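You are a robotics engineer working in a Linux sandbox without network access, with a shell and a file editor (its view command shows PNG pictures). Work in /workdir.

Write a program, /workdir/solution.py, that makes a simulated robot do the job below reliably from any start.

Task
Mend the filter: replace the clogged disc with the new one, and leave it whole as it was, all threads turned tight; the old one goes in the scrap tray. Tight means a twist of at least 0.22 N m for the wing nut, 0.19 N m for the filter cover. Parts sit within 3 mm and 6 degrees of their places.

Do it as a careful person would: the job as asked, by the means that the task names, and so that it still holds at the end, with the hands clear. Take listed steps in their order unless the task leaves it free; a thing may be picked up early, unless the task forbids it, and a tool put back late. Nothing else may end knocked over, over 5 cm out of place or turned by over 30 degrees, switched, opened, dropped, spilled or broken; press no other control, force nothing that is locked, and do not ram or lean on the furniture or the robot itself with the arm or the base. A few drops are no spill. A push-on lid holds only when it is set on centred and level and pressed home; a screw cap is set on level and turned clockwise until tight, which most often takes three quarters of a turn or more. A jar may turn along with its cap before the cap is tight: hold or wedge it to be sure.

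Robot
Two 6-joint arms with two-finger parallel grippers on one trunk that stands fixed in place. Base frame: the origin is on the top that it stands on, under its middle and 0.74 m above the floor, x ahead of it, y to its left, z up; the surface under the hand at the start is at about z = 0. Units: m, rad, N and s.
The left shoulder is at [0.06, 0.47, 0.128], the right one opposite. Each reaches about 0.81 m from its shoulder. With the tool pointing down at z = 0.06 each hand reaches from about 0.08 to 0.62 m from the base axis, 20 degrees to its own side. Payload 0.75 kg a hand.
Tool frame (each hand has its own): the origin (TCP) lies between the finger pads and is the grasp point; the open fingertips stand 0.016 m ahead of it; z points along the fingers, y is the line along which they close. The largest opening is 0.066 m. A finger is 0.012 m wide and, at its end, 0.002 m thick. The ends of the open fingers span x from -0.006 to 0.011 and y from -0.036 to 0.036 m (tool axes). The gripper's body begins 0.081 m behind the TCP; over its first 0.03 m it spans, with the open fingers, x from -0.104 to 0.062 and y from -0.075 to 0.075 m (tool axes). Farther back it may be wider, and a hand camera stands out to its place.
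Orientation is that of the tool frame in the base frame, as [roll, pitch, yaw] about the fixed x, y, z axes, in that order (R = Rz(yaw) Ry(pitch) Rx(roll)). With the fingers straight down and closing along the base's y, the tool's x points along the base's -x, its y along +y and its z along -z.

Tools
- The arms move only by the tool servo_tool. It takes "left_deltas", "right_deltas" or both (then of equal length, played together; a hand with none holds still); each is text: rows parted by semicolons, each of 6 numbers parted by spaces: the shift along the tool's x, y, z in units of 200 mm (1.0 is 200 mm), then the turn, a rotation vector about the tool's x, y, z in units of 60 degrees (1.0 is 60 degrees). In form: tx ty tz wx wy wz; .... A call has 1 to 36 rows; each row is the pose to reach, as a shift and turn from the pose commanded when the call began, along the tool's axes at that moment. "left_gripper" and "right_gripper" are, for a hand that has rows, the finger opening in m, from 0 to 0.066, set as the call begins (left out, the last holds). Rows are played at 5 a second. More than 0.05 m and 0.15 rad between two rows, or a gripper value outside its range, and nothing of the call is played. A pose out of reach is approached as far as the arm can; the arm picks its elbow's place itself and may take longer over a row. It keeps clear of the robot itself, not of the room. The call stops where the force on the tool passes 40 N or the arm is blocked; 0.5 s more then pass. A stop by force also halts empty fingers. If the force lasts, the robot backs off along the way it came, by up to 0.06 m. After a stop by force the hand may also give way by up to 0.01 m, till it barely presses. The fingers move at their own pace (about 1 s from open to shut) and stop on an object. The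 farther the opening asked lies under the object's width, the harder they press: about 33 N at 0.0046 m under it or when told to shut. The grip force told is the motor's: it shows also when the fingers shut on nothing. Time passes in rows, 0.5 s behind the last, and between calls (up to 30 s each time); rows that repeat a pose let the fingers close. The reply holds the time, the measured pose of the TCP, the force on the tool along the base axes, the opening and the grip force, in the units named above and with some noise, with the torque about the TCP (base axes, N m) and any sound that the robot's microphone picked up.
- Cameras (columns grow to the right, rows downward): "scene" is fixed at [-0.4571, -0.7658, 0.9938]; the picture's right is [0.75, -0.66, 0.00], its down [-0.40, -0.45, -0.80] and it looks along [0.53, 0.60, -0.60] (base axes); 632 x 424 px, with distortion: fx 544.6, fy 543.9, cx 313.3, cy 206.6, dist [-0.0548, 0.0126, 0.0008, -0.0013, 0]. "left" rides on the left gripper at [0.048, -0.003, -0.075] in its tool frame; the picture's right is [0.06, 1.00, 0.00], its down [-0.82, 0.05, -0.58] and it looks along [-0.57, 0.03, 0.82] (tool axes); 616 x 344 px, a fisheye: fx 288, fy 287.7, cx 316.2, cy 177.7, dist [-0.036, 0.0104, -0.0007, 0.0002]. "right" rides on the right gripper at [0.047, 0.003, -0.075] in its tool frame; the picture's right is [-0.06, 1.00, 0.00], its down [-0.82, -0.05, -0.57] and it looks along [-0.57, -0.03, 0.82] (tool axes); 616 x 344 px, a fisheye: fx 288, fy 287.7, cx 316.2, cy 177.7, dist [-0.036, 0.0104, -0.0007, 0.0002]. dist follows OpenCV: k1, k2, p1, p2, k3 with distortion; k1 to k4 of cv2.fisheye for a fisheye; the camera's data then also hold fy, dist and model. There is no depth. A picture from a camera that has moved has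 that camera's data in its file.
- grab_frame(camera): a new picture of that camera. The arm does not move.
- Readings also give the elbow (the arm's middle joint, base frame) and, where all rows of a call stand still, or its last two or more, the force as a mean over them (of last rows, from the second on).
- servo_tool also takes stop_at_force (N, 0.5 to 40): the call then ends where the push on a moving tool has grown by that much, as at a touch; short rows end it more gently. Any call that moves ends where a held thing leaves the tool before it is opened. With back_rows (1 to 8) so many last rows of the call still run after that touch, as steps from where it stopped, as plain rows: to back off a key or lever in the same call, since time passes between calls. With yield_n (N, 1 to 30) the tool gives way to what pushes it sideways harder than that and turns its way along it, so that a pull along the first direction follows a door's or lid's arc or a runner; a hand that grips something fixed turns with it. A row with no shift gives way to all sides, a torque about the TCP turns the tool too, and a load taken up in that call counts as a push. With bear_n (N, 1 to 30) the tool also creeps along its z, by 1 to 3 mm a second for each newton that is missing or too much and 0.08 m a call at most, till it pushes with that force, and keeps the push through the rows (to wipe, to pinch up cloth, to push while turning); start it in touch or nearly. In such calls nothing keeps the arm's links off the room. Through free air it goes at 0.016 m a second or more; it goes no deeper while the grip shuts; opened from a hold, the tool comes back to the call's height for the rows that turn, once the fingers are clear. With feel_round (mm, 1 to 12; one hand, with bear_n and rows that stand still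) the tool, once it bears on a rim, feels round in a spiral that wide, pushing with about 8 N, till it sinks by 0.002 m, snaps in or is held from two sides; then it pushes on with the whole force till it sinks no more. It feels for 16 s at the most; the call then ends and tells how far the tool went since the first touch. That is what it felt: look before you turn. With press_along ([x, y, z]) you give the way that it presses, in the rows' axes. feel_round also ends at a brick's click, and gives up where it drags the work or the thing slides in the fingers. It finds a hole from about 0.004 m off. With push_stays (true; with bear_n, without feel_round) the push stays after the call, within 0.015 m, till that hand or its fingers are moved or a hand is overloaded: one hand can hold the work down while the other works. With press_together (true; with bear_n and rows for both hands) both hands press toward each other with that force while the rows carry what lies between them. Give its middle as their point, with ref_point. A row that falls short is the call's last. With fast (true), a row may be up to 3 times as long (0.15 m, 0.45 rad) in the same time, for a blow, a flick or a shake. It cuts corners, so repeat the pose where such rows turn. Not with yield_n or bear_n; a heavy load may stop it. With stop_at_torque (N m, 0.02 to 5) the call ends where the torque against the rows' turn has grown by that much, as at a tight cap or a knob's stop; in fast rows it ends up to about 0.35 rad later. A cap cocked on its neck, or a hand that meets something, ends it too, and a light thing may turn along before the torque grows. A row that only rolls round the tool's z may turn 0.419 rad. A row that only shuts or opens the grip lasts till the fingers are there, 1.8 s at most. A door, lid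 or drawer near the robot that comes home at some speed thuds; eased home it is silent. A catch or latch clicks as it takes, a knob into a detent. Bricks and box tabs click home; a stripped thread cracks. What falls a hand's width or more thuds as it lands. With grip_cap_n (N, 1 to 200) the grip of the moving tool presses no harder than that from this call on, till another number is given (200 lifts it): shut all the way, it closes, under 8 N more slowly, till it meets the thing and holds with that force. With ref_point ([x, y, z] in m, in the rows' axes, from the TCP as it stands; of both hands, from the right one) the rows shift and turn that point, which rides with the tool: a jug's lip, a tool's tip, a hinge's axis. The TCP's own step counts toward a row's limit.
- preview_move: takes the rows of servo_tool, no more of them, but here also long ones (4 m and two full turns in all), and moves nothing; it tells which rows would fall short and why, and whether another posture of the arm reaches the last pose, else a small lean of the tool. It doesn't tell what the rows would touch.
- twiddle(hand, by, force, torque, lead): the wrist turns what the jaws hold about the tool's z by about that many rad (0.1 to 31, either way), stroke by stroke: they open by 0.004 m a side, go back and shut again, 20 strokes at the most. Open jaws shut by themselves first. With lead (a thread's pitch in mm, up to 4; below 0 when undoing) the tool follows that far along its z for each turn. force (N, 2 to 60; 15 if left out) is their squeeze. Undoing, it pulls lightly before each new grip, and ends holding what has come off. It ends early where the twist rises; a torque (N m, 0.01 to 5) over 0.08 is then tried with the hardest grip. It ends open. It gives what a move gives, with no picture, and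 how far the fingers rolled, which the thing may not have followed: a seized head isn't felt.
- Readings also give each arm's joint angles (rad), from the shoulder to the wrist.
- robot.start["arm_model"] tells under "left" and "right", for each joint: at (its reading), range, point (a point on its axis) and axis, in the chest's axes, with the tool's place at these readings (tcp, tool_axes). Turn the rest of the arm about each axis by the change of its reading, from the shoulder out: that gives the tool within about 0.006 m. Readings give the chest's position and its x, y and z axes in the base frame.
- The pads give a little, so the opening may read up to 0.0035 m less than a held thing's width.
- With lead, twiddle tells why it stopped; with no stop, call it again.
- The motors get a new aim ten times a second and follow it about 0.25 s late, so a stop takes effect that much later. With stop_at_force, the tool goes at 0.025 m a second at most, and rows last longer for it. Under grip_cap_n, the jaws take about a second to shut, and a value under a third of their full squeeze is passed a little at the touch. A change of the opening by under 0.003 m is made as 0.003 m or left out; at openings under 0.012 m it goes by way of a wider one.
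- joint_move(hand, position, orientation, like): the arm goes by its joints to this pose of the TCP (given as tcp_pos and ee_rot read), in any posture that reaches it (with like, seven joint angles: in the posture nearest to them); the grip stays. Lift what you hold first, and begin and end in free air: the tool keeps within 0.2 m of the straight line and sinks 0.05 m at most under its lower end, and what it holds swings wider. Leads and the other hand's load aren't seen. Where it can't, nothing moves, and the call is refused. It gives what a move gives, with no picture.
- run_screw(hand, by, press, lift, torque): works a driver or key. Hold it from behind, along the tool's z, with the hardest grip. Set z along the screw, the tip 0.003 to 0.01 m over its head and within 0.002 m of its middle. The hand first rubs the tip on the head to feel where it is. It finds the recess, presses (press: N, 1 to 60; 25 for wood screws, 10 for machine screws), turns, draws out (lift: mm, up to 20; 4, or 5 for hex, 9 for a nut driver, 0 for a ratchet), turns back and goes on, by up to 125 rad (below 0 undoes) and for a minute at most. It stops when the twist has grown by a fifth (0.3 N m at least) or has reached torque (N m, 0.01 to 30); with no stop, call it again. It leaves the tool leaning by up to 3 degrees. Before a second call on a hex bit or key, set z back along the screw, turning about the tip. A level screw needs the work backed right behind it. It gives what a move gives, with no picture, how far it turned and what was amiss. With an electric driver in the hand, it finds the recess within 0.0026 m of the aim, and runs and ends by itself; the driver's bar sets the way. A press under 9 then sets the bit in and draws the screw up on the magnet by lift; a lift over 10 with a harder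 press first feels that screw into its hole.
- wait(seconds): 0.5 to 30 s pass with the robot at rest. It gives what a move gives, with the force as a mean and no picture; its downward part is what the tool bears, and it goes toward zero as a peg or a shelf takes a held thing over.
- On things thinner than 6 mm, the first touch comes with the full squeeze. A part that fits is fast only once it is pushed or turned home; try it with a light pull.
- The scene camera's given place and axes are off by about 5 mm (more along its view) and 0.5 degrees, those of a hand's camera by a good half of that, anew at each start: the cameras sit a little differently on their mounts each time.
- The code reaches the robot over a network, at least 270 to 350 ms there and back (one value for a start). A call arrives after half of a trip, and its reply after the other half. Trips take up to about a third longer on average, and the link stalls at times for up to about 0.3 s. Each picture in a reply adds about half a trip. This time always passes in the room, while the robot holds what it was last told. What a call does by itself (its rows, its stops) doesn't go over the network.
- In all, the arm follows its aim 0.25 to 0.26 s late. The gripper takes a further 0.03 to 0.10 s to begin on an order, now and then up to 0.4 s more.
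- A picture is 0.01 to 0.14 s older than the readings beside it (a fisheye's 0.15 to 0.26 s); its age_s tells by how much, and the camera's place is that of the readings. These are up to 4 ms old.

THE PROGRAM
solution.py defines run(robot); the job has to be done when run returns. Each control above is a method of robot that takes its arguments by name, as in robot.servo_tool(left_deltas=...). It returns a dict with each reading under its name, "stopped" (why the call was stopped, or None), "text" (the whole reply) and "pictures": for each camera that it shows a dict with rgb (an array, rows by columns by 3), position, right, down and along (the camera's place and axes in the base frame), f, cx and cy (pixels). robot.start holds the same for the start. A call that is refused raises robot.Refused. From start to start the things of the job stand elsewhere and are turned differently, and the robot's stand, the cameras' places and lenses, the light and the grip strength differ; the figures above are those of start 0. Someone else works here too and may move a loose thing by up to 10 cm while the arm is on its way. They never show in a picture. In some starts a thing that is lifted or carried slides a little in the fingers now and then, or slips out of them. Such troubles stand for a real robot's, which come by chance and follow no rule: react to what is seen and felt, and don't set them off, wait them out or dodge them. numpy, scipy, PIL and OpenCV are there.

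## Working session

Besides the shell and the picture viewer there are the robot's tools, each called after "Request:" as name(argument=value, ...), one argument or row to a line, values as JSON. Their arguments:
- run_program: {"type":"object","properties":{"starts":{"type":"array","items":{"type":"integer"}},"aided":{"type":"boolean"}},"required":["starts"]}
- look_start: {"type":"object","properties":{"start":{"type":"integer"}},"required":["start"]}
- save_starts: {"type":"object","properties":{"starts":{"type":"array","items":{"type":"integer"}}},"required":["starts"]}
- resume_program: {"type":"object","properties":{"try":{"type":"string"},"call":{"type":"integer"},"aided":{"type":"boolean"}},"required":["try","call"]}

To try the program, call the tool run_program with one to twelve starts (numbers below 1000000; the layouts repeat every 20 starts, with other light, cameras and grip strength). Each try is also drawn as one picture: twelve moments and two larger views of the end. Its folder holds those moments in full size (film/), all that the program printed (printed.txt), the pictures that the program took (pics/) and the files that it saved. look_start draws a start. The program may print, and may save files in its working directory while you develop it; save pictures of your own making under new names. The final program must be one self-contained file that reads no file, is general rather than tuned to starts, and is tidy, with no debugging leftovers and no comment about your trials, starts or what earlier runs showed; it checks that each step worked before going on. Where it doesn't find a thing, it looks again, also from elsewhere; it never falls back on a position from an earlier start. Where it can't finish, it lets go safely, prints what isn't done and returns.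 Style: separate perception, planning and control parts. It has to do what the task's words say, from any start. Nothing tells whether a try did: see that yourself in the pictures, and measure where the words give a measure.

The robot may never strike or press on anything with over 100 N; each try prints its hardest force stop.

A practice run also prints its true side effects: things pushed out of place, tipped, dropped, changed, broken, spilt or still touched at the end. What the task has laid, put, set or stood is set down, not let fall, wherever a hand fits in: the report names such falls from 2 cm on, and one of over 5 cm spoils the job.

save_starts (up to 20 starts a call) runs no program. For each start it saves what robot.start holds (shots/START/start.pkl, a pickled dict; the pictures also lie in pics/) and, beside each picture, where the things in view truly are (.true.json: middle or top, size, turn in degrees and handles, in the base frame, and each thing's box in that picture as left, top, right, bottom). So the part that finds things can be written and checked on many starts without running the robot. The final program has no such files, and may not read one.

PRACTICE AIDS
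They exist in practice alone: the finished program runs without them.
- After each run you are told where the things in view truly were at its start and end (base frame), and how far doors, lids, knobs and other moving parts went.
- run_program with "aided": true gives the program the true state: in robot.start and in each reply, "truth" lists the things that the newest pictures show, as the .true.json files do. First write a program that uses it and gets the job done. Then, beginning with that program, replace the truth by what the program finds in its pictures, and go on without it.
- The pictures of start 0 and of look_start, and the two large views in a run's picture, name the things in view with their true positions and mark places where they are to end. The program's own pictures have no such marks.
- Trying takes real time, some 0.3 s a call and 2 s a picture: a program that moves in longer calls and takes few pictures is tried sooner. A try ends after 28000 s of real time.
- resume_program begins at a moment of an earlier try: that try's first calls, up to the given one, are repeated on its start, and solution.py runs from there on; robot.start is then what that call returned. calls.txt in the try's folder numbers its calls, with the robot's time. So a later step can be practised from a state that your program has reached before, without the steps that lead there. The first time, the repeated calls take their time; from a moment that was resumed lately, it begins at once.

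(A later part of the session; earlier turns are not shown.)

Request:
run_program(
  starts=[14,16,17,18,19,33,35,24,27,21],
)

```text
start 14: the program ran to its end; ended at 1208 s after 604 calls; force stops 0; side effects: none; picture: runs/017_start14/film.png
truly, at the start (base frame, m): disc middle [0.312, -0.07, 0.007], turned -46.0 degrees; yellow disc middle [0.24, 0.05, 0.087], turned -90.0 degrees; blue disc middle [0.24, 0.05, 0.101], turned -90.0 degrees; yellow disc middle [0.24, 0.05, 0.115], turned -90.0 degrees; blue disc middle [0.24, 0.05, 0.129], turned -90.0 degrees; pressure ring middle [0.24, 0.05, 0.142], turned -90.0 degrees; wing nut middle [0.24, 0.05, 0.158], turned -90.0 degrees; filter cover middle [0.24, 0.05, 0.124], turned -90.0 degrees; clogged disc middle [0.24, 0.05, 0.073], turned -90.0 degrees; scrap tray top [0.31, -0.22, 0.004], turned -90.0 degrees; scrap tray middle [0.31, -0.22, 0.013], turned -90.0 degrees; leaflet middle [0.497, 0.116, 0.133], turned -81.0 degrees
truly, at the end (base frame, m): disc middle [0.24, 0.049, 0.073], turned -52.0 degrees; yellow disc middle [0.24, 0.049, 0.087], turned -86.0 degrees; blue disc middle [0.24, 0.05, 0.101], turned -87.0 degrees; yellow disc middle [0.24, 0.049, 0.115], turned -90.0 degrees; blue disc middle [0.239, 0.05, 0.129], turned -90.0 degrees; pressure ring middle [0.24, 0.05, 0.142], turned -89.0 degrees; wing nut middle [0.24, 0.05, 0.158], turned -94.0 degrees; filter cover middle [0.24, 0.05, 0.124], turned 25.0 degrees; clogged disc middle [0.31, -0.221, 0.011], turned -167.0 degrees; scrap tray top [0.31, -0.22, 0.004], turned -90.0 degrees; scrap tray middle [0.31, -0.22, 0.013], turned -90.0 degrees; leaflet middle [0.497, 0.116, 0.133], turned -81.0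 degrees
Trouble: the new disc is not where it should be.
The filter is mended.

start 16: the program ran to its end; ended at 1089 s after 533 calls; force stops 0; side effects: none; picture: runs/017_start16/film.png
truly, at the start (base frame, m): disc middle [0.171, -0.097, 0.007], turned 76.0 degrees; yellow disc middle [0.19, 0.05, 0.087], turned -90.0 degrees; blue disc middle [0.19, 0.05, 0.101], turned -90.0 degrees; yellow disc middle [0.19, 0.05, 0.115], turned -90.0 degrees; blue disc middle [0.19, 0.05, 0.129], turned -90.0 degrees; pressure ring middle [0.19, 0.05, 0.142], turned -90.0 degrees; wing nut middle [0.19, 0.05, 0.158], turned -90.0 degrees; filter cover middle [0.19, 0.05, 0.124], turned -90.0 degrees; clogged disc middle [0.19, 0.05, 0.073], turned -90.0 degrees; scrap tray top [0.26, -0.22, 0.004], turned -90.0 degrees; scrap tray middle [0.26, -0.22, 0.013], turned -90.0 degrees; leaflet middle [0.453, 0.108, 0.133], turned -107.0 degrees; drilled log middle [0.305, 0.745, 0.036], turned -90.0 degrees; drilled log middle [0.225, 0.745, 0.036], turned -90.0 degrees; thumb nut middle [0.145, 0.7, 0.009], turned -90.0 degrees
truly, at the end (base frame, m): disc middle [0.19, 0.049, 0.073], turned 108.0 degrees; yellow disc middle [0.19, 0.049, 0.087], turned -88.0 degrees; blue disc middle [0.19, 0.05, 0.101], turned -89.0 degrees; yellow disc middle [0.19, 0.049, 0.115], turned -89.0 degrees; blue disc middle [0.19, 0.05, 0.129], turned -89.0 degrees; pressure ring middle [0.19, 0.05, 0.142], turned -89.0 degrees; wing nut middle [0.229, 0.255, 0.01], turned -154.0 degrees; filter cover middle [0.257, 0.34, 0.074], turned 58.0 degrees; clogged disc middle [0.26, -0.215, 0.011], turned 170.0 degrees; scrap tray top [0.26, -0.213, 0.004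], turned -90.0 degrees; scrap tray middle [0.26, -0.213, 0.013], turned -90.0 degrees; leaflet middle [0.453, 0.108, 0.133], turned -107.0 degrees
Trouble: the wing nut does not go over the spindle.
Trouble: the wing nut is not where it should be.
Trouble: the wing nut is out of reach.
Trouble: the wing nut is out of reach.
Trouble: the wing nut is out of reach.
Trouble: the wing nut is out of reach.
Stopped: too many troubles in one step.
Not done: the filter cover is not in its place; the wing nut is not in its place.

start 17: the program ran to its end; ended at 1399 s after 648 calls; force stops 0; side effects: none; picture: runs/017_start17/film.png
truly, at the start (base frame, m): disc middle [0.119, 0.042, 0.007], turned 122.0 degrees; yellow disc middle [0.24, 0.05, 0.087], turned -90.0 degrees; blue disc middle [0.24, 0.05, 0.101], turned -90.0 degrees; yellow disc middle [0.24, 0.05, 0.115], turned -90.0 degrees; blue disc middle [0.24, 0.05, 0.129], turned -90.0 degrees; pressure ring middle [0.24, 0.05, 0.142], turned -90.0 degrees; wing nut middle [0.24, 0.05, 0.158], turned -90.0 degrees; filter cover middle [0.24, 0.05, 0.124], turned -90.0 degrees; clogged disc middle [0.24, 0.05, 0.073], turned -90.0 degrees; scrap tray top [0.31, -0.22, 0.004], turned -90.0 degrees; scrap tray middle [0.31, -0.22, 0.013], turned -90.0 degrees; leaflet middle [0.541, 0.112, 0.133], turned -99.0 degrees
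truly, at the end (base frame, m): disc middle [0.24, 0.05, 0.073], turned 137.0 degrees; yellow disc middle [0.24, 0.05, 0.087], turned -88.0 degrees; blue disc middle [0.24, 0.049, 0.101], turned -85.0 degrees; yellow disc middle [0.24, 0.049, 0.115], turned -87.0 degrees; blue disc middle [0.239, 0.05, 0.129], turned -89.0 degrees; pressure ring middle [0.24, 0.051, 0.142], turned -88.0 degrees; wing nut middle [0.24, 0.05, 0.158], turned -110.0 degrees; filter cover middle [0.24, 0.05, 0.124], turned -49.0 degrees; clogged disc middle [0.308, -0.222, 0.011], turned -165.0 degrees; scrap tray top [0.31, -0.22, 0.004], turned -90.0 degrees; scrap tray middle [0.31, -0.22, 0.013], turned -90.0 degrees; leaflet middle [0.541, 0.112, 0.133], turned -99.0 degrees
Trouble: the filter cover slipped out of the fingers.
Trouble: the fingers did not shut on the wing nut.
The filter is mended.

start 18: the program ran to its end; ended at 1202 s after 580 calls; force stops 0; side effects: none; picture: runs/017_start18/film.png
truly, at the start (base frame, m): disc middle [0.107, -0.157, 0.007], turned -16.0 degrees; yellow disc middle [0.19, 0.0, 0.087], turned -90.0 degrees; blue disc middle [0.19, 0.0, 0.101], turned -90.0 degrees; yellow disc middle [0.19, 0.0, 0.115], turned -90.0 degrees; blue disc middle [0.19, 0.0, 0.129], turned -90.0 degrees; pressure ring middle [0.19, 0.0, 0.142], turned -90.0 degrees; wing nut middle [0.19, 0.0, 0.158], turned -90.0 degrees; filter cover middle [0.19, 0.0, 0.124], turned -90.0 degrees; clogged disc middle [0.19, 0.0, 0.073], turned -90.0 degrees; scrap tray top [0.26, -0.27, 0.004], turned -90.0 degrees; scrap tray middle [0.26, -0.27, 0.013], turned -90.0 degrees; drilled log middle [0.305, 0.695, 0.036], turned -90.0 degrees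; drilled log middle [0.225, 0.695, 0.036], turned -90.0 degrees; thumb nut middle [0.145, 0.65, 0.009], turned -90.0 degrees; thumb nut middle [0.145, 0.71, 0.009], turned -90.0 degrees; thick bamboo tube middle [0.232, 0.777, 0.041], turned -90.0 degrees
truly, at the end (base frame, m): disc middle [0.191, 0.0, 0.073], turned -3.0 degrees; yellow disc middle [0.19, -0.001, 0.087], turned -89.0 degrees; blue disc middle [0.19, -0.001, 0.101], turned -39.0 degrees; yellow disc middle [0.191, 0.0, 0.115], turned -90.0 degrees; blue disc middle [0.19, 0.0, 0.129], turned -89.0 degrees; pressure ring middle [0.19, 0.0, 0.142], turned -90.0 degrees; wing nut middle [0.19, 0.0, 0.158], turned -100.0 degrees; filter cover middle [0.19, 0.0, 0.124], turned 30.0 degrees; clogged disc middle [0.262, -0.272, 0.011], turned -168.0 degrees; scrap tray top [0.26, -0.27, 0.004], turned -90.0 degrees; scrap tray middle [0.26, -0.27, 0.013], turned -90.0 degrees; leaflet middle [0.414, 0.096, 0.133], turned -78.0 degrees; drilled log middle [0.225, 0.695, 0.036], turned -90.0 degrees
The filter is mended.

start 19: the program ran to its end; ended at 1323 s after 652 calls; force stops 0; side effects: none; picture: runs/017_start19/film.png
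truly, at the start (base frame, m): disc middle [0.141, -0.137, 0.007], turned -115.0 degrees; yellow disc middle [0.29, 0.05, 0.087], turned -90.0 degrees; blue disc middle [0.29, 0.05, 0.101], turned -90.0 degrees; yellow disc middle [0.29, 0.05, 0.115], turned -90.0 degrees; blue disc middle [0.29, 0.05, 0.129], turned -90.0 degrees; pressure ring middle [0.29, 0.05, 0.142], turned -90.0 degrees; wing nut middle [0.29, 0.05, 0.158], turned -90.0 degrees; filter cover middle [0.29, 0.05, 0.124], turned -90.0 degrees; clogged disc middle [0.29, 0.05, 0.073], turned -90.0 degrees; scrap tray top [0.36, -0.22, 0.004], turned -90.0 degrees; leaflet middle [0.52, 0.101, 0.133], turned -76.0 degrees; scrap tray middle [0.36, -0.22, 0.013], turned -90.0 degrees
truly, at the end (base frame, m): disc middle [0.29, 0.049, 0.073], turned -39.0 degrees; yellow disc middle [0.29, 0.049, 0.087], turned -90.0 degrees; blue disc middle [0.29, 0.05, 0.101], turned -115.0 degrees; yellow disc middle [0.29, 0.05, 0.115], turned -90.0 degrees; blue disc middle [0.29, 0.05, 0.129], turned -116.0 degrees; pressure ring middle [0.29, 0.049, 0.142], turned -91.0 degrees; wing nut middle [0.29, 0.05, 0.158], turned 112.0 degrees; filter cover middle [0.29, 0.05, 0.124], turned 22.0 degrees; clogged disc middle [0.361, -0.22, 0.011], turned -166.0 degrees; scrap tray top [0.36, -0.22, 0.004], turned -90.0 degrees; scrap tray middle [0.36, -0.22, 0.013], turned -90.0 degrees; leaflet middle [0.52, 0.101, 0.133], turned -76.0 degrees
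Trouble: the fingers met something beside the filter cover.
Trouble: the new disc is not where it should be.
The filter is mended.

start 33: the program ran to its end; ended at 1369 s after 668 calls; force stops 0; side effects: none; picture: runs/017_start33/film.png
truly, at the start (base frame, m): disc middle [0.098, -0.19, 0.007], turned 172.0 degrees; yellow disc middle [0.24, 0.05, 0.087], turned -90.0 degrees; blue disc middle [0.24, 0.05, 0.101], turned -90.0 degrees; yellow disc middle [0.24, 0.05, 0.115], turned -90.0 degrees; blue disc middle [0.24, 0.05, 0.129], turned -90.0 degrees; pressure ring middle [0.24, 0.05, 0.142], turned -90.0 degrees; wing nut middle [0.24, 0.05, 0.158], turned -90.0 degrees; filter cover middle [0.24, 0.05, 0.124], turned -90.0 degrees; clogged disc middle [0.24, 0.05, 0.073], turned -90.0 degrees; scrap tray top [0.31, -0.22, 0.004], turned -90.0 degrees; scrap tray middle [0.31, -0.22, 0.013], turned -90.0 degrees; leaflet middle [0.518, -0.058, 0.133], turned -100.0 degrees; drilled log middle [0.275, 0.745, 0.036], turned -90.0 degrees; drilled log middle [0.355, 0.745, 0.036], turned -90.0 degrees; thumb nut middle [0.195, 0.7, 0.009], turned -90.0 degrees
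truly, at the end (base frame, m): disc middle [0.24, 0.05, 0.073], turned 160.0 degrees; yellow disc middle [0.24, 0.049, 0.087], turned -40.0 degrees; blue disc middle [0.24, 0.049, 0.101], turned -90.0 degrees; yellow disc middle [0.241, 0.05, 0.115], turned -91.0 degrees; blue disc middle [0.24, 0.05, 0.129], turned -151.0 degrees; pressure ring middle [0.24, 0.05, 0.142], turned -65.0 degrees; wing nut middle [0.24, 0.05, 0.158], turned -98.0 degrees; filter cover middle [0.24, 0.05, 0.124], turned -46.0 degrees; clogged disc middle [0.309, -0.222, 0.011], turned -168.0 degrees; scrap tray top [0.31, -0.22, 0.004], turned -90.0 degrees; scrap tray middle [0.31, -0.22, 0.013], turned -90.0 degrees; leaflet middle [0.518, -0.058, 0.133], turned -100.0 degrees
Trouble: the filter cover slipped out of the fingers.
Trouble: the blue disc is not where it should be.
The filter is mended.

start 35: the program ran to its end; ended at 1177 s after 561 calls; force stops 0; side effects: none; picture: runs/017_start35/film.png
truly, at the start (base frame, m): disc middle [0.158, -0.024, 0.007], turned -144.0 degrees; yellow disc middle [0.24, 0.05, 0.087], turned -90.0 degrees; blue disc middle [0.24, 0.05, 0.101], turned -90.0 degrees; yellow disc middle [0.24, 0.05, 0.115], turned -90.0 degrees; blue disc middle [0.24, 0.05, 0.129], turned -90.0 degrees; pressure ring middle [0.24, 0.05, 0.142], turned -90.0 degrees; wing nut middle [0.24, 0.05, 0.158], turned -90.0 degrees; filter cover middle [0.24, 0.05, 0.124], turned -90.0 degrees; clogged disc middle [0.24, 0.05, 0.073], turned -90.0 degrees; scrap tray top [0.31, -0.22, 0.004], turned -90.0 degrees; scrap tray middle [0.31, -0.22, 0.013], turned -90.0 degrees; leaflet middle [0.53, 0.089, 0.133], turned -90.0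 degrees
truly, at the end (base frame, m): disc middle [0.24, 0.049, 0.073], turned 153.0 degrees; yellow disc middle [0.24, 0.049, 0.087], turned -90.0 degrees; blue disc middle [0.24, 0.049, 0.101], turned -89.0 degrees; yellow disc middle [0.241, 0.05, 0.115], turned -88.0 degrees; blue disc middle [0.24, 0.049, 0.129], turned -89.0 degrees; pressure ring middle [0.24, 0.051, 0.142], turned -90.0 degrees; wing nut middle [0.24, 0.05, 0.158], turned -93.0 degrees; filter cover middle [0.24, 0.05, 0.124], turned 26.0 degrees; clogged disc middle [0.309, -0.221, 0.011], turned -167.0 degrees; scrap tray top [0.31, -0.22, 0.004], turned -90.0 degrees; scrap tray middle [0.31, -0.22, 0.013], turned -90.0 degrees; leaflet middle [0.53, 0.089, 0.133], turned -90.0 degrees
The filter is mended.

start 24: the program ran to its end; ended at 1683 s after 796 calls; force stops 0; side effects: none; picture: runs/017_start24/film.png
truly, at the start (base frame, m): disc middle [0.23, -0.07, 0.007], turned 99.0 degrees; yellow disc middle [0.14, 0.05, 0.087], turned -90.0 degrees; blue disc middle [0.14, 0.05, 0.101], turned -90.0 degrees; yellow disc middle [0.14, 0.05, 0.115], turned -90.0 degrees; blue disc middle [0.14, 0.05, 0.129], turned -90.0 degrees; pressure ring middle [0.14, 0.05, 0.142], turned -90.0 degrees; wing nut middle [0.14, 0.05, 0.158], turned -90.0 degrees; filter cover middle [0.14, 0.05, 0.124], turned -90.0 degrees; clogged disc middle [0.14, 0.05, 0.073], turned -90.0 degrees; scrap tray top [0.21, -0.22, 0.004], turned -90.0 degrees; scrap tray middle [0.21, -0.22, 0.013], turned -90.0 degrees; drilled log middle [0.255, 0.745, 0.036], turned -90.0 degrees; leaflet middle [0.422, 0.13, 0.133], turned -103.0 degrees; drilled log middle [0.175,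 0.745, 0.036], turned -90.0 degrees; thumb nut middle [0.095, 0.7, 0.009], turned -90.0 degrees
truly, at the end (base frame, m): disc middle [0.14, 0.049, 0.073], turned 160.0 degrees; yellow disc middle [0.14, 0.049, 0.087], turned -92.0 degrees; blue disc middle [0.14, 0.05, 0.101], turned -16.0 degrees; yellow disc middle [0.141, 0.05, 0.115], turned -92.0 degrees; blue disc middle [0.14, 0.049, 0.129], turned -94.0 degrees; pressure ring middle [0.14, 0.049, 0.142], turned -93.0 degrees; wing nut middle [0.14, 0.05, 0.158], turned 57.0 degrees; filter cover middle [0.14, 0.05, 0.124], turned 27.0 degrees; clogged disc middle [0.212, -0.222, 0.011], turned -162.0 degrees; scrap tray top [0.21, -0.22, 0.004], turned -90.0 degrees; scrap tray middle [0.21, -0.22, 0.013], turned -90.0 degrees; leaflet middle [0.422, 0.13, 0.133], turned -103.0 degrees
Trouble: the wing nut slipped out of the fingers.
Trouble: the new disc is not where it should be.
Trouble: the wing nut does not go over the spindle.
Trouble: the wing nut slipped out of the fingers.
The filter is mended.

start 27: the program ran to its end; ended at 1214 s after 563 calls; force stops 0; side effects: none; picture: runs/017_start27/film.png
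truly, at the start (base frame, m): disc middle [0.067, 0.111, 0.007], turned 65.0 degrees; yellow disc middle [0.19, 0.05, 0.087], turned -90.0 degrees; blue disc middle [0.19, 0.05, 0.101], turned -90.0 degrees; yellow disc middle [0.19, 0.05, 0.115], turned -90.0 degrees; blue disc middle [0.19, 0.05, 0.129], turned -90.0 degrees; pressure ring middle [0.19, 0.05, 0.142], turned -90.0 degrees; wing nut middle [0.19, 0.05, 0.158], turned -90.0 degrees; filter cover middle [0.19, 0.05, 0.124], turned -90.0 degrees; clogged disc middle [0.19, 0.05, 0.073], turned -90.0 degrees; scrap tray top [0.26, -0.22, 0.004], turned -90.0 degrees; leaflet middle [0.392, 0.121, 0.133], turned -92.0 degrees; scrap tray middle [0.26, -0.22, 0.013], turned -90.0 degrees
truly, at the end (base frame, m): disc middle [0.19, 0.049, 0.073], turned 90.0 degrees; yellow disc middle [0.19, 0.049, 0.087], turned -106.0 degrees; blue disc middle [0.19, 0.049, 0.101], turned -88.0 degrees; yellow disc middle [0.19, 0.049, 0.115], turned -90.0 degrees; blue disc middle [0.19, 0.05, 0.129], turned -115.0 degrees; pressure ring middle [0.19, 0.05, 0.142], turned -89.0 degrees; wing nut middle [0.19, 0.05, 0.158], turned -100.0 degrees; filter cover middle [0.19, 0.05, 0.124], turned 29.0 degrees; clogged disc middle [0.261, -0.22, 0.011], turned -164.0 degrees; scrap tray top [0.26, -0.22, 0.004], turned -90.0 degrees; scrap tray middle [0.26, -0.22, 0.013], turned -90.0 degrees; leaflet middle [0.392, 0.121, 0.133], turned -92.0 degrees
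Trouble: the new disc is not where it should be.
The filter is mended.

start 21: the program ran to its end; ended at 1297 s after 648 calls; force stops 0; side effects: none; picture: runs/017_start21/film.png
truly, at the start (base frame, m): disc middle [0.104, -0.178, 0.007], turned 176.0 degrees; yellow disc middle [0.24, 0.05, 0.087], turned -90.0 degrees; blue disc middle [0.24, 0.05, 0.101], turned -90.0 degrees; yellow disc middle [0.24, 0.05, 0.115], turned -90.0 degrees; blue disc middle [0.24, 0.05, 0.129], turned -90.0 degrees; pressure ring middle [0.24, 0.05, 0.142], turned -90.0 degrees; wing nut middle [0.24, 0.05, 0.158], turned -90.0 degrees; filter cover middle [0.24, 0.05, 0.124], turned -90.0 degrees; clogged disc middle [0.24, 0.05, 0.073], turned -90.0 degrees; scrap tray top [0.31, -0.22, 0.004], turned -90.0 degrees; scrap tray middle [0.31, -0.22, 0.013], turned -90.0 degrees; drilled log middle [0.275, 0.745, 0.036], turned -90.0 degrees; thumb nut middle [0.195, 0.7, 0.009], turned -90.0 degrees; drilled log middle [0.355, 0.745, 0.036], turned -90.0 degrees; leaflet middle [0.532, 0.046, 0.133], turned -83.0 degrees; thumb nut middle [0.195, 0.76, 0.009], turned -90.0 degrees
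truly, at the end (base frame, m): disc middle [0.24, 0.049, 0.073], turned -167.0 degrees; yellow disc middle [0.24, 0.049, 0.087], turned -89.0 degrees; blue disc middle [0.24, 0.05, 0.101], turned -19.0 degrees; yellow disc middle [0.239, 0.05, 0.115], turned -89.0 degrees; blue disc middle [0.24, 0.05, 0.129], turned -84.0 degrees; pressure ring middle [0.24, 0.051, 0.142], turned -90.0 degrees; wing nut middle [0.24, 0.05, 0.158], turned -148.0 degrees; filter cover middle [0.24, 0.05, 0.124], turned 17.0 degrees; clogged disc middle [0.309, -0.22, 0.011], turned -167.0 degrees; scrap tray top [0.31, -0.22, 0.004], turned -90.0 degrees; scrap tray middle [0.31, -0.22, 0.013], turned -90.0 degrees
The filter is mended.
```

```bash
cd /workdir/runs; awk '/STEP put_on_nut/{f=1} f' 017_start16/trace.txt | cut -c1-210 | head -120
```

```text
STEP put_on_nut wing nut call 410 real 1214 MB 283
plan wing nut 0.01 left [ 0. -1.  0.]
  #411 servo l n=15  t=829.7 p=[154.8 221.2  64.3] F=[0.9, -1.2, 4.7] Mz=-0.05 w=0.0659 q6=0.005
  #413 pic left
fit wing nut [163.2 225.3   0. ] [ 0.   0.1 -0.1] 22 0.98
  #414 servo l n=5  t=834.1 p=[156.9 218.9  23.9] F=[0.3, -1.7, 4.6] Mz=0.02 w=0.0659 q6=0.005
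  #415 servo l n=2  t=835.4 p=[157.7 218.2  23.6] F=[2.2, -2.9, -0.3] Mz=0.02 w=0.0659 q6=0.017
  #416 servo l n=2  t=836.6 p=[157.6 218.7  23.3] F=[3.8, -7.3, -3.7] Mz=0.01 w=0.0659 q6=0.014
  #417 servo l n=2  t=837.9 p=[156.2 221.9  23.3] F=[0.9, -3.3, -4.7] Mz=0.12 w=0.0659 q6=0.014
  #418 servo l n=2  t=839.1 p=[156.5 221.   23.3] F=[1.9, -6.7, -1.4] Mz=-0.07 w=0.0659 q6=0.012
  #419 servo l n=1 {'left_gripper': 0.0} t=841.1 p=[157.1 219.9  23.5] F=[3.5, -8.7, 0.1] Mz=-0.04 w=0.041 q6=0.005
seized wing nut 0.041 [ 0.  -0.6  0.   0.1  0.2 -0.1]
  #420 servo l n=3  t=842.6 p=[156.3 219.1  51.7] F=[0.5, 0.8, -6.3] Mz=0.07 w=0.041 q6=0.01
  #421 servo l n=24  t=848.4 p=[182.4  48.8 202.8] F=[4.9, -13.3, 3.9] Mz=-0.04 w=0.041 q6=1.587
  #423 pic left
held wing nut [ 1.3  0.5  0.9  0.  -0.7 -0. ] [np.float64(1.0), np.float64(1.0), np.float64(0.97)]
  #424 servo l n=2  t=851.7 p=[181.9  47.8 196.3] F=[0.8, -3.1, 4.7] Mz=0.0 w=0.041 q6=1.587
  #425 servo l n=2  t=852.9 p=[183.1  47.3 194.7] F=[-4.0, 10.4, -5.0] Mz=0.04 w=0.041 q6=1.587
  #426 servo l n=3  t=854.4 p=[183.3  46.8 187.5] F=[2.9, -12.0, 8.3] Mz=-0.01 w=0.041 q6=1.587
lower [191.4  54.2 154.5] [-0.3 -1.6  7.5]
  #427 servo l n=3  t=855.9 p=[186.2  47.6 190. ] F=[-3.9, 11.8, -5.3] Mz=0.05 w=0.041 q6=1.583
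  #428 servo l n=3  t=857.3 p=[186.7  47.2 187.4] F=[4.3, -11.5, 6.9] Mz=-0.02 w=0.041 q6=1.587
lower [193.4  54.2 154.5] [ 1.1 -1.4  7.4]
  #429 servo l n=3  t=858.8 p=[181.   48.1 191.8] F=[2.1, -3.0, -1.8] Mz=0.04 w=0.041 q6=1.585
  #430 servo l n=3  t=860.2 p=[180.9  47.7 187.1] F=[0.1, -3.4, 21.0] Mz=-0.08 w=0.041 q6=1.585
lower [189.4  54.2 154.5] [-0.7 -0.6  7.1]
  #431 servo l n=3  t=861.7 p=[183.4  50.6 188.7] F=[0.2, -3.1, -4.0] Mz=0.04 w=0.041 q6=1.585
  #432 servo l n=2  t=863.0 p=[184.2  49.2 186.8] F=[3.8, -12.7, 6.4] Mz=-0.03 w=0.041 q6=1.585
lower [191.4  56.2 154.5] [ 0.6 -1.1  6.8]
  #433 servo l n=3  t=864.4 p=[183.7  46.  189. ] F=[-3.4, 11.8, -5.7] Mz=0.02 w=0.041 q6=1.585
  #434 servo l n=2  t=865.7 p=[184.1  45.  187.1] F=[2.0, -4.1, 20.3] Mz=-0.06 w=0.041 q6=1.585
lower [191.4  52.2 154.5] [ 0.4 -1.4  7.1]
  #435 servo l n=3  t=867.2 p=[185.6  49.4 192.1] F=[4.2, -13.6, 3.3] Mz=-0.03 w=0.041 q6=1.585
  #436 servo l n=3  t=868.6 p=[185.7  49.3 187. ] F=[2.2, -4.7, 20.4] Mz=-0.03 w=0.041 q6=1.585
lower [192.8  55.6 154.5] [ 0.7 -0.5  7. ]
  #437 servo l n=3  t=870.1 p=[181.   46.5 189.6] F=[-2.8, 11.7, -4.8] Mz=-0.02 w=0.041 q6=1.588
  #438 servo l n=2  t=871.4 p=[181.3  46.1 191. ] F=[-0.5, 0.8, -6.1] Mz=0.02 w=0.041 q6=1.588
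  #439 servo l n=2  t=872.6 p=[182.5  46.1 193.1] F=[3.4, -11.1, 2.4] Mz=-0.04 w=0.041 q6=1.585
  #440 servo l n=3  t=874.1 p=[182.9  46.2 187.3] F=[3.3, -9.9, 8.6] Mz=0.0 w=0.041 q6=1.58
lower [190.   52.8 154.5] [ 0.7 -0.8  7.2]
  #441 servo l n=3  t=875.5 p=[182.5  50.3 191.7] F=[4.1, -12.9, 3.8] Mz=0.04 w=0.041 q6=1.581
  #442 servo l n=3  t=877.0 p=[182.2  50.3 186.9] F=[1.7, -2.2, 22.9] Mz=-0.05 w=0.041 q6=1.581
lower [190.   55.6 154.5] [0.  0.4 6.9]
  #443 servo l n=3  t=878.5 p=[184.3  47.2 189.1] F=[-5.2, 11.7, -5.3] Mz=0.07 w=0.041 q6=1.583
  #444 servo l n=2  t=879.7 p=[184.4  46.9 188.9] F=[-1.5, 7.1, -3.4] Mz=0.04 w=0.041 q6=1.583
  #445 servo l n=2  t=881.0 p=[184.8  46.7 187. ] F=[3.8, -10.6, 8.5] Mz=-0.01 w=0.041 q6=1.583
lower [192.8  52.8 154.5] [-0.3 -0.3  7. ]
  #446 servo l n=3  t=882.5 p=[187.7  52.  191.5] F=[0.9, -4.8, 0.0] Mz=0.04 w=0.041 q6=1.58
  #447 servo l n=2  t=883.7 p=[188.1  49.  188.6] F=[-3.0, 10.1, -3.2] Mz=-0.05 w=0.041 q6=1.58
  #448 servo l n=2  t=885.0 p=[188.4  47.5 188. ] F=[-3.2, 10.7, -4.4] Mz=-0.06 w=0.041 q6=1.581
  #449 servo l n=2  t=886.2 p=[188.9  46.2 186.6] F=[3.0, -8.3, 20.3] Mz=-0.08 w=0.041 q6=1.581
lower [195.4  54.2 154.5] [ 1.2 -2.3  6.6]
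  #450 servo l n=3  t=887.7 p=[178.5  47.8 190.8] F=[5.3, -13.4, 3.4] Mz=-0.05 w=0.041 q6=1.587
  #451 servo l n=2  t=888.9 p=[178.6  48.2 189.4] F=[0.5, -2.4, 4.4] Mz=0.02 w=0.041 q6=1.585
  #452 servo l n=2  t=890.2 p=[179.2  48.8 187.6] F=[-4.3, 9.7, -4.4] Mz=0.02 w=0.041 q6=1.585
  #453 servo l n=2  t=891.5 p=[179.7  46.7 186.5] F=[1.2, -5.3, 19.5] Mz=0.02 w=0.041 q6=1.583
lower [187.4  54.2 154.5] [ 0.1 -1.8  6.5]
  #454 servo l n=3  t=892.9 p=[185.   51.3 189.5] F=[3.7, -10.3, 1.1] Mz=0.01 w=0.041 q6=1.581
  #455 servo l n=2  t=894.2 p=[183.7  52.7 189.7] F=[5.1, -12.1, 2.1] Mz=-0.03 w=0.041 q6=1.583
  #456 servo l n=2  t=895.4 p=[183.9  52.3 186.5] F=[0.9, -1.8, 20.4] Mz=-0.01 w=0.041 q6=1.583
lower [191.4  58.2 154.5] [ 0.2 -0.1  6.4]
  #457 servo l n=3  t=896.9 p=[181.9  44.6 188.2] F=[-3.6, 11.0, -5.7] Mz=0.01 w=0.041 q6=1.587
  #458 servo l n=2  t=898.2 p=[184.2  43.3 190.8] F=[0.9, -3.5, -2.3] Mz=0.01 w=0.041 q6=1.583
  #459 servo l n=2  t=899.4 p=[184.1  44.2 192. ] F=[1.9, -7.0, -1.0] Mz=0.03 w=0.041 q6=1.583
  #460 servo l n=3  t=900.9 p=[184.5  43.5 186.3] F=[0.8, -4.6, 21.5] Mz=-0.08 w=0.041 q6=1.583
lower [191.4  50.2 154.5] [ 0.9 -0.8  6.3]
  #461 servo l n=3  t=902.4 p=[188.   50.  188.9] F=[2.8, -12.5, 3.7] Mz=0.0 w=0.041 q6=1.583
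  #462 servo l n=2  t=903.7 p=[185.5  52.7 188.2] F=[2.6, -7.5, -0.5] Mz=0.01 w=0.041 q6=1.583
  #463 servo l n=2  t=905.0 p=[185.5  49.6 189.9] F=[-0.4, 0.7, -4.7] Mz=-0.02 w=0.041 q6=1.583
  #464 servo l n=2  t=906.2 p=[185.9  48.9 186.6] F=[4.1, -13.0, 7.6] Mz=0.0 w=0.041 q6=1.581
lower [194.3  57.  154.5] [-0.7 -2.3  6.5]
  #465 servo l n=3  t=907.7 p=[181.9  45.4 188.4] F=[-3.4, 12.8, -5.4] Mz=0.05 w=0.041 q6=1.585
  #466 servo l n=2  t=908.9 p=[180.5  45.4 189.9] F=[0.4, 0.7, -5.5] Mz=0.04 w=0.041 q6=1.585
  #467 servo l n=2  t=910.2 p=[180.9  44.8 186.5] F=[2.9, -10.5, 6.2] Mz=-0.05 w=0.041 q6=1.585
lower [188.6  51.3 154.5] [ 0.1 -0.8  6.5]
  #468 servo l n=3  t=911.6 p=[181.1  50.3 191.8] F=[4.1, -12.7, 2.9] Mz=-0.03 w=0.041 q6=1.583
  #469 servo l n=3  t=913.1 p=[181.4  50.4 186.3] F=[1.1, -4.0, 19.9] Mz=-0.04 w=0.041 q6=1.583
lower [188.6  57.  154.5] [ 0.5 -0.7  6.3]
  #470 servo l n=3  t=914.6 p=[187.1  47.3 187.8] F=[-3.3, 11.9, -5.5] Mz=0.02 w=0.041 q6=1.58
  #471 servo l n=2  t=915.8 p=[188.   45.1 187.1] F=[-1.4, 5.5, -1.3] Mz=-0.06 w=0.041 q6=1.58
  #472 servo l n=2  t=917.1 p=[185.7  46.3 189.8] F=[2.3, -3.6, -3.2] Mz=-0.03 w=0.041 q6=1.585
  #473 servo l n=2  t=918.3 p=[185.4  45.4 186.3] F=[1.9, -3.7, 20.9] Mz=-0.06 w=0.041 q6=1.583
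lower [194.3  51.3 154.5] [-1.3 -0.1  6.2]
TROUBLE the wing nut does not go over the spindle
  #474 servo l n=3  t=919.8 p=[185.5  45.  204.2] F=[-0.1, 0.5, -4.9] Mz=-0.03 w=0.041 q6=1.585
  #475 servo l n=23  t=925.4 p=[158.2 218.3  52.6] F=[1.2, -1.0, 4.6] Mz=-0.02 w=0.041 q6=0.026
  #477 pic left
held wing nut [-1.2 -0.   0.1 -0.  -1.5  0.2] [np.float64(0.96), np.float64(0.95), np.float64(0.96)]
  #478 servo l n=5  t=929.3 p=[158.  220.5  23.6] F=[0.3, -2.4, 4.5] Mz=-0.09 w=0.041 q6=0.026
lower [165.  225.   -1.5] [-0.3  1.1  1. ]
  #479 servo l n=1 {'left_gripper': 0.066} t=930.8 p=[158.  220.7  23.1] F=[-1.0, -0.9, 4.1] Mz=-0.05 w=0.0659 q6=0.026
  #480 servo l n=3  t=932.2 p=[156.5 221.1  63.3] F=[-0.6, -0.7, -6.9] Mz=-0.01 w=0.0659 q6=0.024
  #482 pic left
fit wing nut [165. 225.   0.] [-0.4  1.6 -0. ] 23 0.99
  #483 servo l n=23  t=940.3 p=[199.5 260.4 267.8] F=[3.9, -7.9, 6.1] Mz=0.03 w=0.0659 q6=-1.395
  #485 pic left
  #486 servo l n=15  t=946.0 p=[131.4 274.6 269.4] F=[4.6, -5.1, 4.7] Mz=-0.01 w=0.0659 q6=0.023
  #488 pic left
  #489 servo l n=15  t=951.8 p=[ 92.8 219.5 269.8] F=[-0.5, 0.8, 2.4] Mz=-0.04 w=0.0659 q6=1.454
  #491 pic left
fit wing nut [191.   52.5 148. ] [-7.4  0.6  0.9] 91 0.57
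fit wing nut [191.   52.5 156. ] [-1.3  1.  -0.1] 86 0.49
fit wing nut [161. 235.   0.] [ 2.7 -8.1  0. ] 22 0.88
fit wing nut [309. -37.   0.] [ 6.3 -3.   0. ] 66 0.45
fit wing nut [333.  39.   0.] [ 3.7 -4.6  0.1] 72 0.38
fit wing nut [339. -89.   0.] [-1.6  1.4 -0. ] 111 0.52
fit wing nut [259. -87.   0.] [-4.7 -0.2  0. ] 134 0.6
plan wing nut 0.01 left [ 0.  -0.7  0. ]
  #492 servo l n=24  t=968.2 p=[158.3 220.1  64.1] F=[-0.4, -1.4, 4.9] Mz=-0.08 w=0.0659 q6=0.007
  #494 pic left
fit wing nut [163.7 226.9   0. ] [0. 0. 0.] 22 0.0
TROUBLE the wing nut is not where it should be
  #495 servo l n=1 {'left_gripper': 0.066} t=971.5 p=[158.1 220.6  63.7] F=[0.8, -0.7, 5.0] Mz=-0.04 w=0.0659 q6=0.007
  #496 servo l n=3  t=972.9 p=[157.1 220.8 101.6] F=[1.3, 0.0, -7.2] Mz=0.09 w=0.0659 q6=0.014
  #497 servo l n=21  t=978.0 p=[197.6 259.8 266.1] F=[2.8, -6.4, 5.3] Mz=0.01 w=0.0659 q6=-1.396
  #499 pic left
  #500 servo l n=15  t=983.8 p=[130.5 274.8 267.8] F=[2.0, -7.1, 4.7] Mz=0.03 w=0.0659 q6=0.024
  #502 pic left
  #503 servo l n=15  t=989.5 p=[ 94.6 221.4 270. ] F=[0.4, 6.9, -4.3] Mz=-0.04 w=0.0659 q6=1.45
  #505 pic left
```

```bash
cd /workdir/runs; grep -h "^pull" 017_start*/trace.txt | tr '\n' ' '; for s in 14 16 17 18 19 33 35 24 27 21; do echo; echo == $s; awk '/STEP put_on_nut/{f=1} /STEP put_on_cover/{f=0} f' 017_start$s/trace.txt | grep "^lower\|^pull\|^held\|^TROUBLE\|^tighten" | cut -c1-100 | head -12; done
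```

```text
pull 6.745810926692686 pull 6.159235404156721 pull 0.1256851243618129 pull 8.588560607069335 pull 9.964314961992626 pull 10.47433258463526 pull 6.119914621270789 pull 6.479581343501933 pull 3.4820111542084033 pull 3.8943302251208953 pull 0.14062600796094227 pull 7.756597484482319 pull 7.752569020955086 pull 0.2681641403764756 pull 8.343636163024303 pull 9.840744036555243 pull 0.009573577408883427 pull 4.88649965575455 pull 8.66000492601582 pull 0.20581887949736033 pull 10.32753106019163 pull 4.290700568172406 pull 8.473289245006955 pull 3.6072145096322505 pull 4.9303663571842185 pull 3.580806410472981 pull 3.204826928701443 pull 3.3694252875155764 pull 5.486851520723368 pull 7.762593460919954 pull 8.467693127646642 pull 0.5073996358035127 pull 6.797082744914057 pull 4.4980658386184205 pull 7.1866675493530705 pull -0.12335938885274511 pull 7.700856244629795 pull 7.908687701278838 pull 0.12081518793394252 
== 14
held wing nut [-0.9  0.7  1.6  0.  -0.2  0. ] [np.float64(0.94), np.float64(0.92), np.float64(0.94)]
lower [234.9  51.1 154.5] [-0.3 -1.   5.8]
lower [236.9  51.1 154.5] [-0.2 -0.3  5.9]
lower [232.9  51.1 154.5] [ 0.  -1.5  5.8]
lower [234.9  53.1 154.5] [ 0.5 -0.5  5.1]
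lower [234.9  49.1 154.5] [-0.3  0.3  5.6]
lower [236.3  52.5 154.5] [-0.7 -0.1 -0.6]
pull 0.1256851243618129
tighten 0.01 0.1
tighten 0.47 0.0

== 16
held wing nut [ 1.3  0.5  0.9  0.  -0.7 -0. ] [np.float64(1.0), np.float64(1.0), np.float64(0.97)]
lower [191.4  54.2 154.5] [-0.3 -1.6  7.5]
lower [193.4  54.2 154.5] [ 1.1 -1.4  7.4]
lower [189.4  54.2 154.5] [-0.7 -0.6  7.1]
lower [191.4  56.2 154.5] [ 0.6 -1.1  6.8]
lower [191.4  52.2 154.5] [ 0.4 -1.4  7.1]
lower [192.8  55.6 154.5] [ 0.7 -0.5  7. ]
lower [190.   52.8 154.5] [ 0.7 -0.8  7.2]
lower [190.   55.6 154.5] [0.  0.4 6.9]
lower [192.8  52.8 154.5] [-0.3 -0.3  7. ]
lower [195.4  54.2 154.5] [ 1.2 -2.3  6.6]
lower [187.4  54.2 154.5] [ 0.1 -1.8  6.5]

== 17
held wing nut [-1.4  0.4  2.3  0.   0.2 -0.3] [np.float64(0.95), np.float64(0.93), np.float64(0.91)]
lower [239.8  51.7 154.5] [0.  0.1 4.9]
pull 3.4820111542084033
lower [241.8  51.7 154.5] [-0.2  1.2 -0.7]
pull 3.8943302251208953
lower [237.8  51.7 154.5] [4.3 1.7 2.7]
pull 0.14062600796094227
TROUBLE the fingers did not shut on the wing nut
tighten -0.09 0.1
tighten 0.43 0.1

== 18
held wing nut [-0.8  0.7 -0.7  0.  -3.   0.2] [np.float64(0.92), np.float64(0.91), np.float64(0.89)]
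lower [188.9  -1.9 154.5] [ 0.3 -1.3  7.8]
lower [190.9  -1.9 154.5] [ 1.9 -0.9  7.3]
lower [186.9  -1.9 154.5] [-0.  -1.2  7.7]
lower [188.9   0.1 154.5] [ 1.  -1.   4.5]
pull 0.2681641403764756
tighten 0.05 0.1
tighten 0.53 -0.2

== 19
held wing nut [-0.2  0.4  2.4  0.  -1.1 -0.2] [np.float64(0.96), np.float64(0.97), np.float64(0.4)]
lower [286.9  50.2 154.5] [-1.   0.5  5.5]
lower [288.9  50.2 154.5] [ 0.2 -0.7  5.2]
lower [284.9  50.2 154.5] [1.4 0.5 5. ]
pull 0.009573577408883427
tighten -0.1 0.1
tighten 0.35 0.1
tighten 0.63 -0.2

== 33
held wing nut [-0.8  0.6  2.2  0.1 -1.7 -0.4] [np.float64(0.97), np.float64(0.97), np.float64(0.95)]
lower [238.6  46.8 154.5] [ 0.9  0.7 -2. ]
pull -0.12335938885274511
tighten 0.02 0.1
tighten 0.47 0.0

== 35
held wing nut [-1.   0.5  2.   0.  -1.5 -0.3] [np.float64(0.99), np.float64(0.98), np.float64(0.96)]
lower [239.4  50.1 154.5] [0.5 0.5 3.7]
pull 0.12081518793394252
tighten 0.0 0.1
tighten 0.48 0.0

== 24
held wing nut [-0.1  0.6  1.2  0.   0.1 -0.3] [np.float64(0.99), np.float64(0.96), np.float64(0.96)]
lower [137.5  51.8 154.5] [ 0.1 -0.1  5. ]
lower [139.5  51.8 154.5] [-1.4  0.6  1.2]
pull 3.6072145096322505
lower [135.5  51.8 154.5] [2.6 0.1 2. ]
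pull 4.9303663571842185
lower [137.5  53.8 154.5] [ 1.9 -1.5  4.9]
pull 3.580806410472981
lower [137.5  49.8 154.5] [2.4 1.7 8.1]
lower [138.9  53.2 154.5] [-2.5 -2.7 12.7]
lower [136.1  50.4 154.5] [-1.7 -2.4 12.7]
lower [136.1  53.2 154.5] [-11.2  -1.7   8.9]

== 27
held wing nut [-0.4  0.6  0.4  0.  -2.5 -0.1] [np.float64(0.84), np.float64(0.82), np.float64(0.59)]
lower [190.   51.1 154.5] [ 0.3  0.2 -0.7]
pull 0.5073996358035127
tighten -0.2 0.1
tighten 0.22 0.1
tighten 0.6 0.0

== 21
held wing nut [-1.6  0.9  3.3  0.  -0.  -0. ] [np.float64(0.95), np.float64(0.94), np.float64(0.92)]
lower [240.7  48.1 154.5] [-0.1  1.1  3.8]
pull 0.20581887949736033
tighten -0.02 0.1
tighten 0.6 -0.1
```

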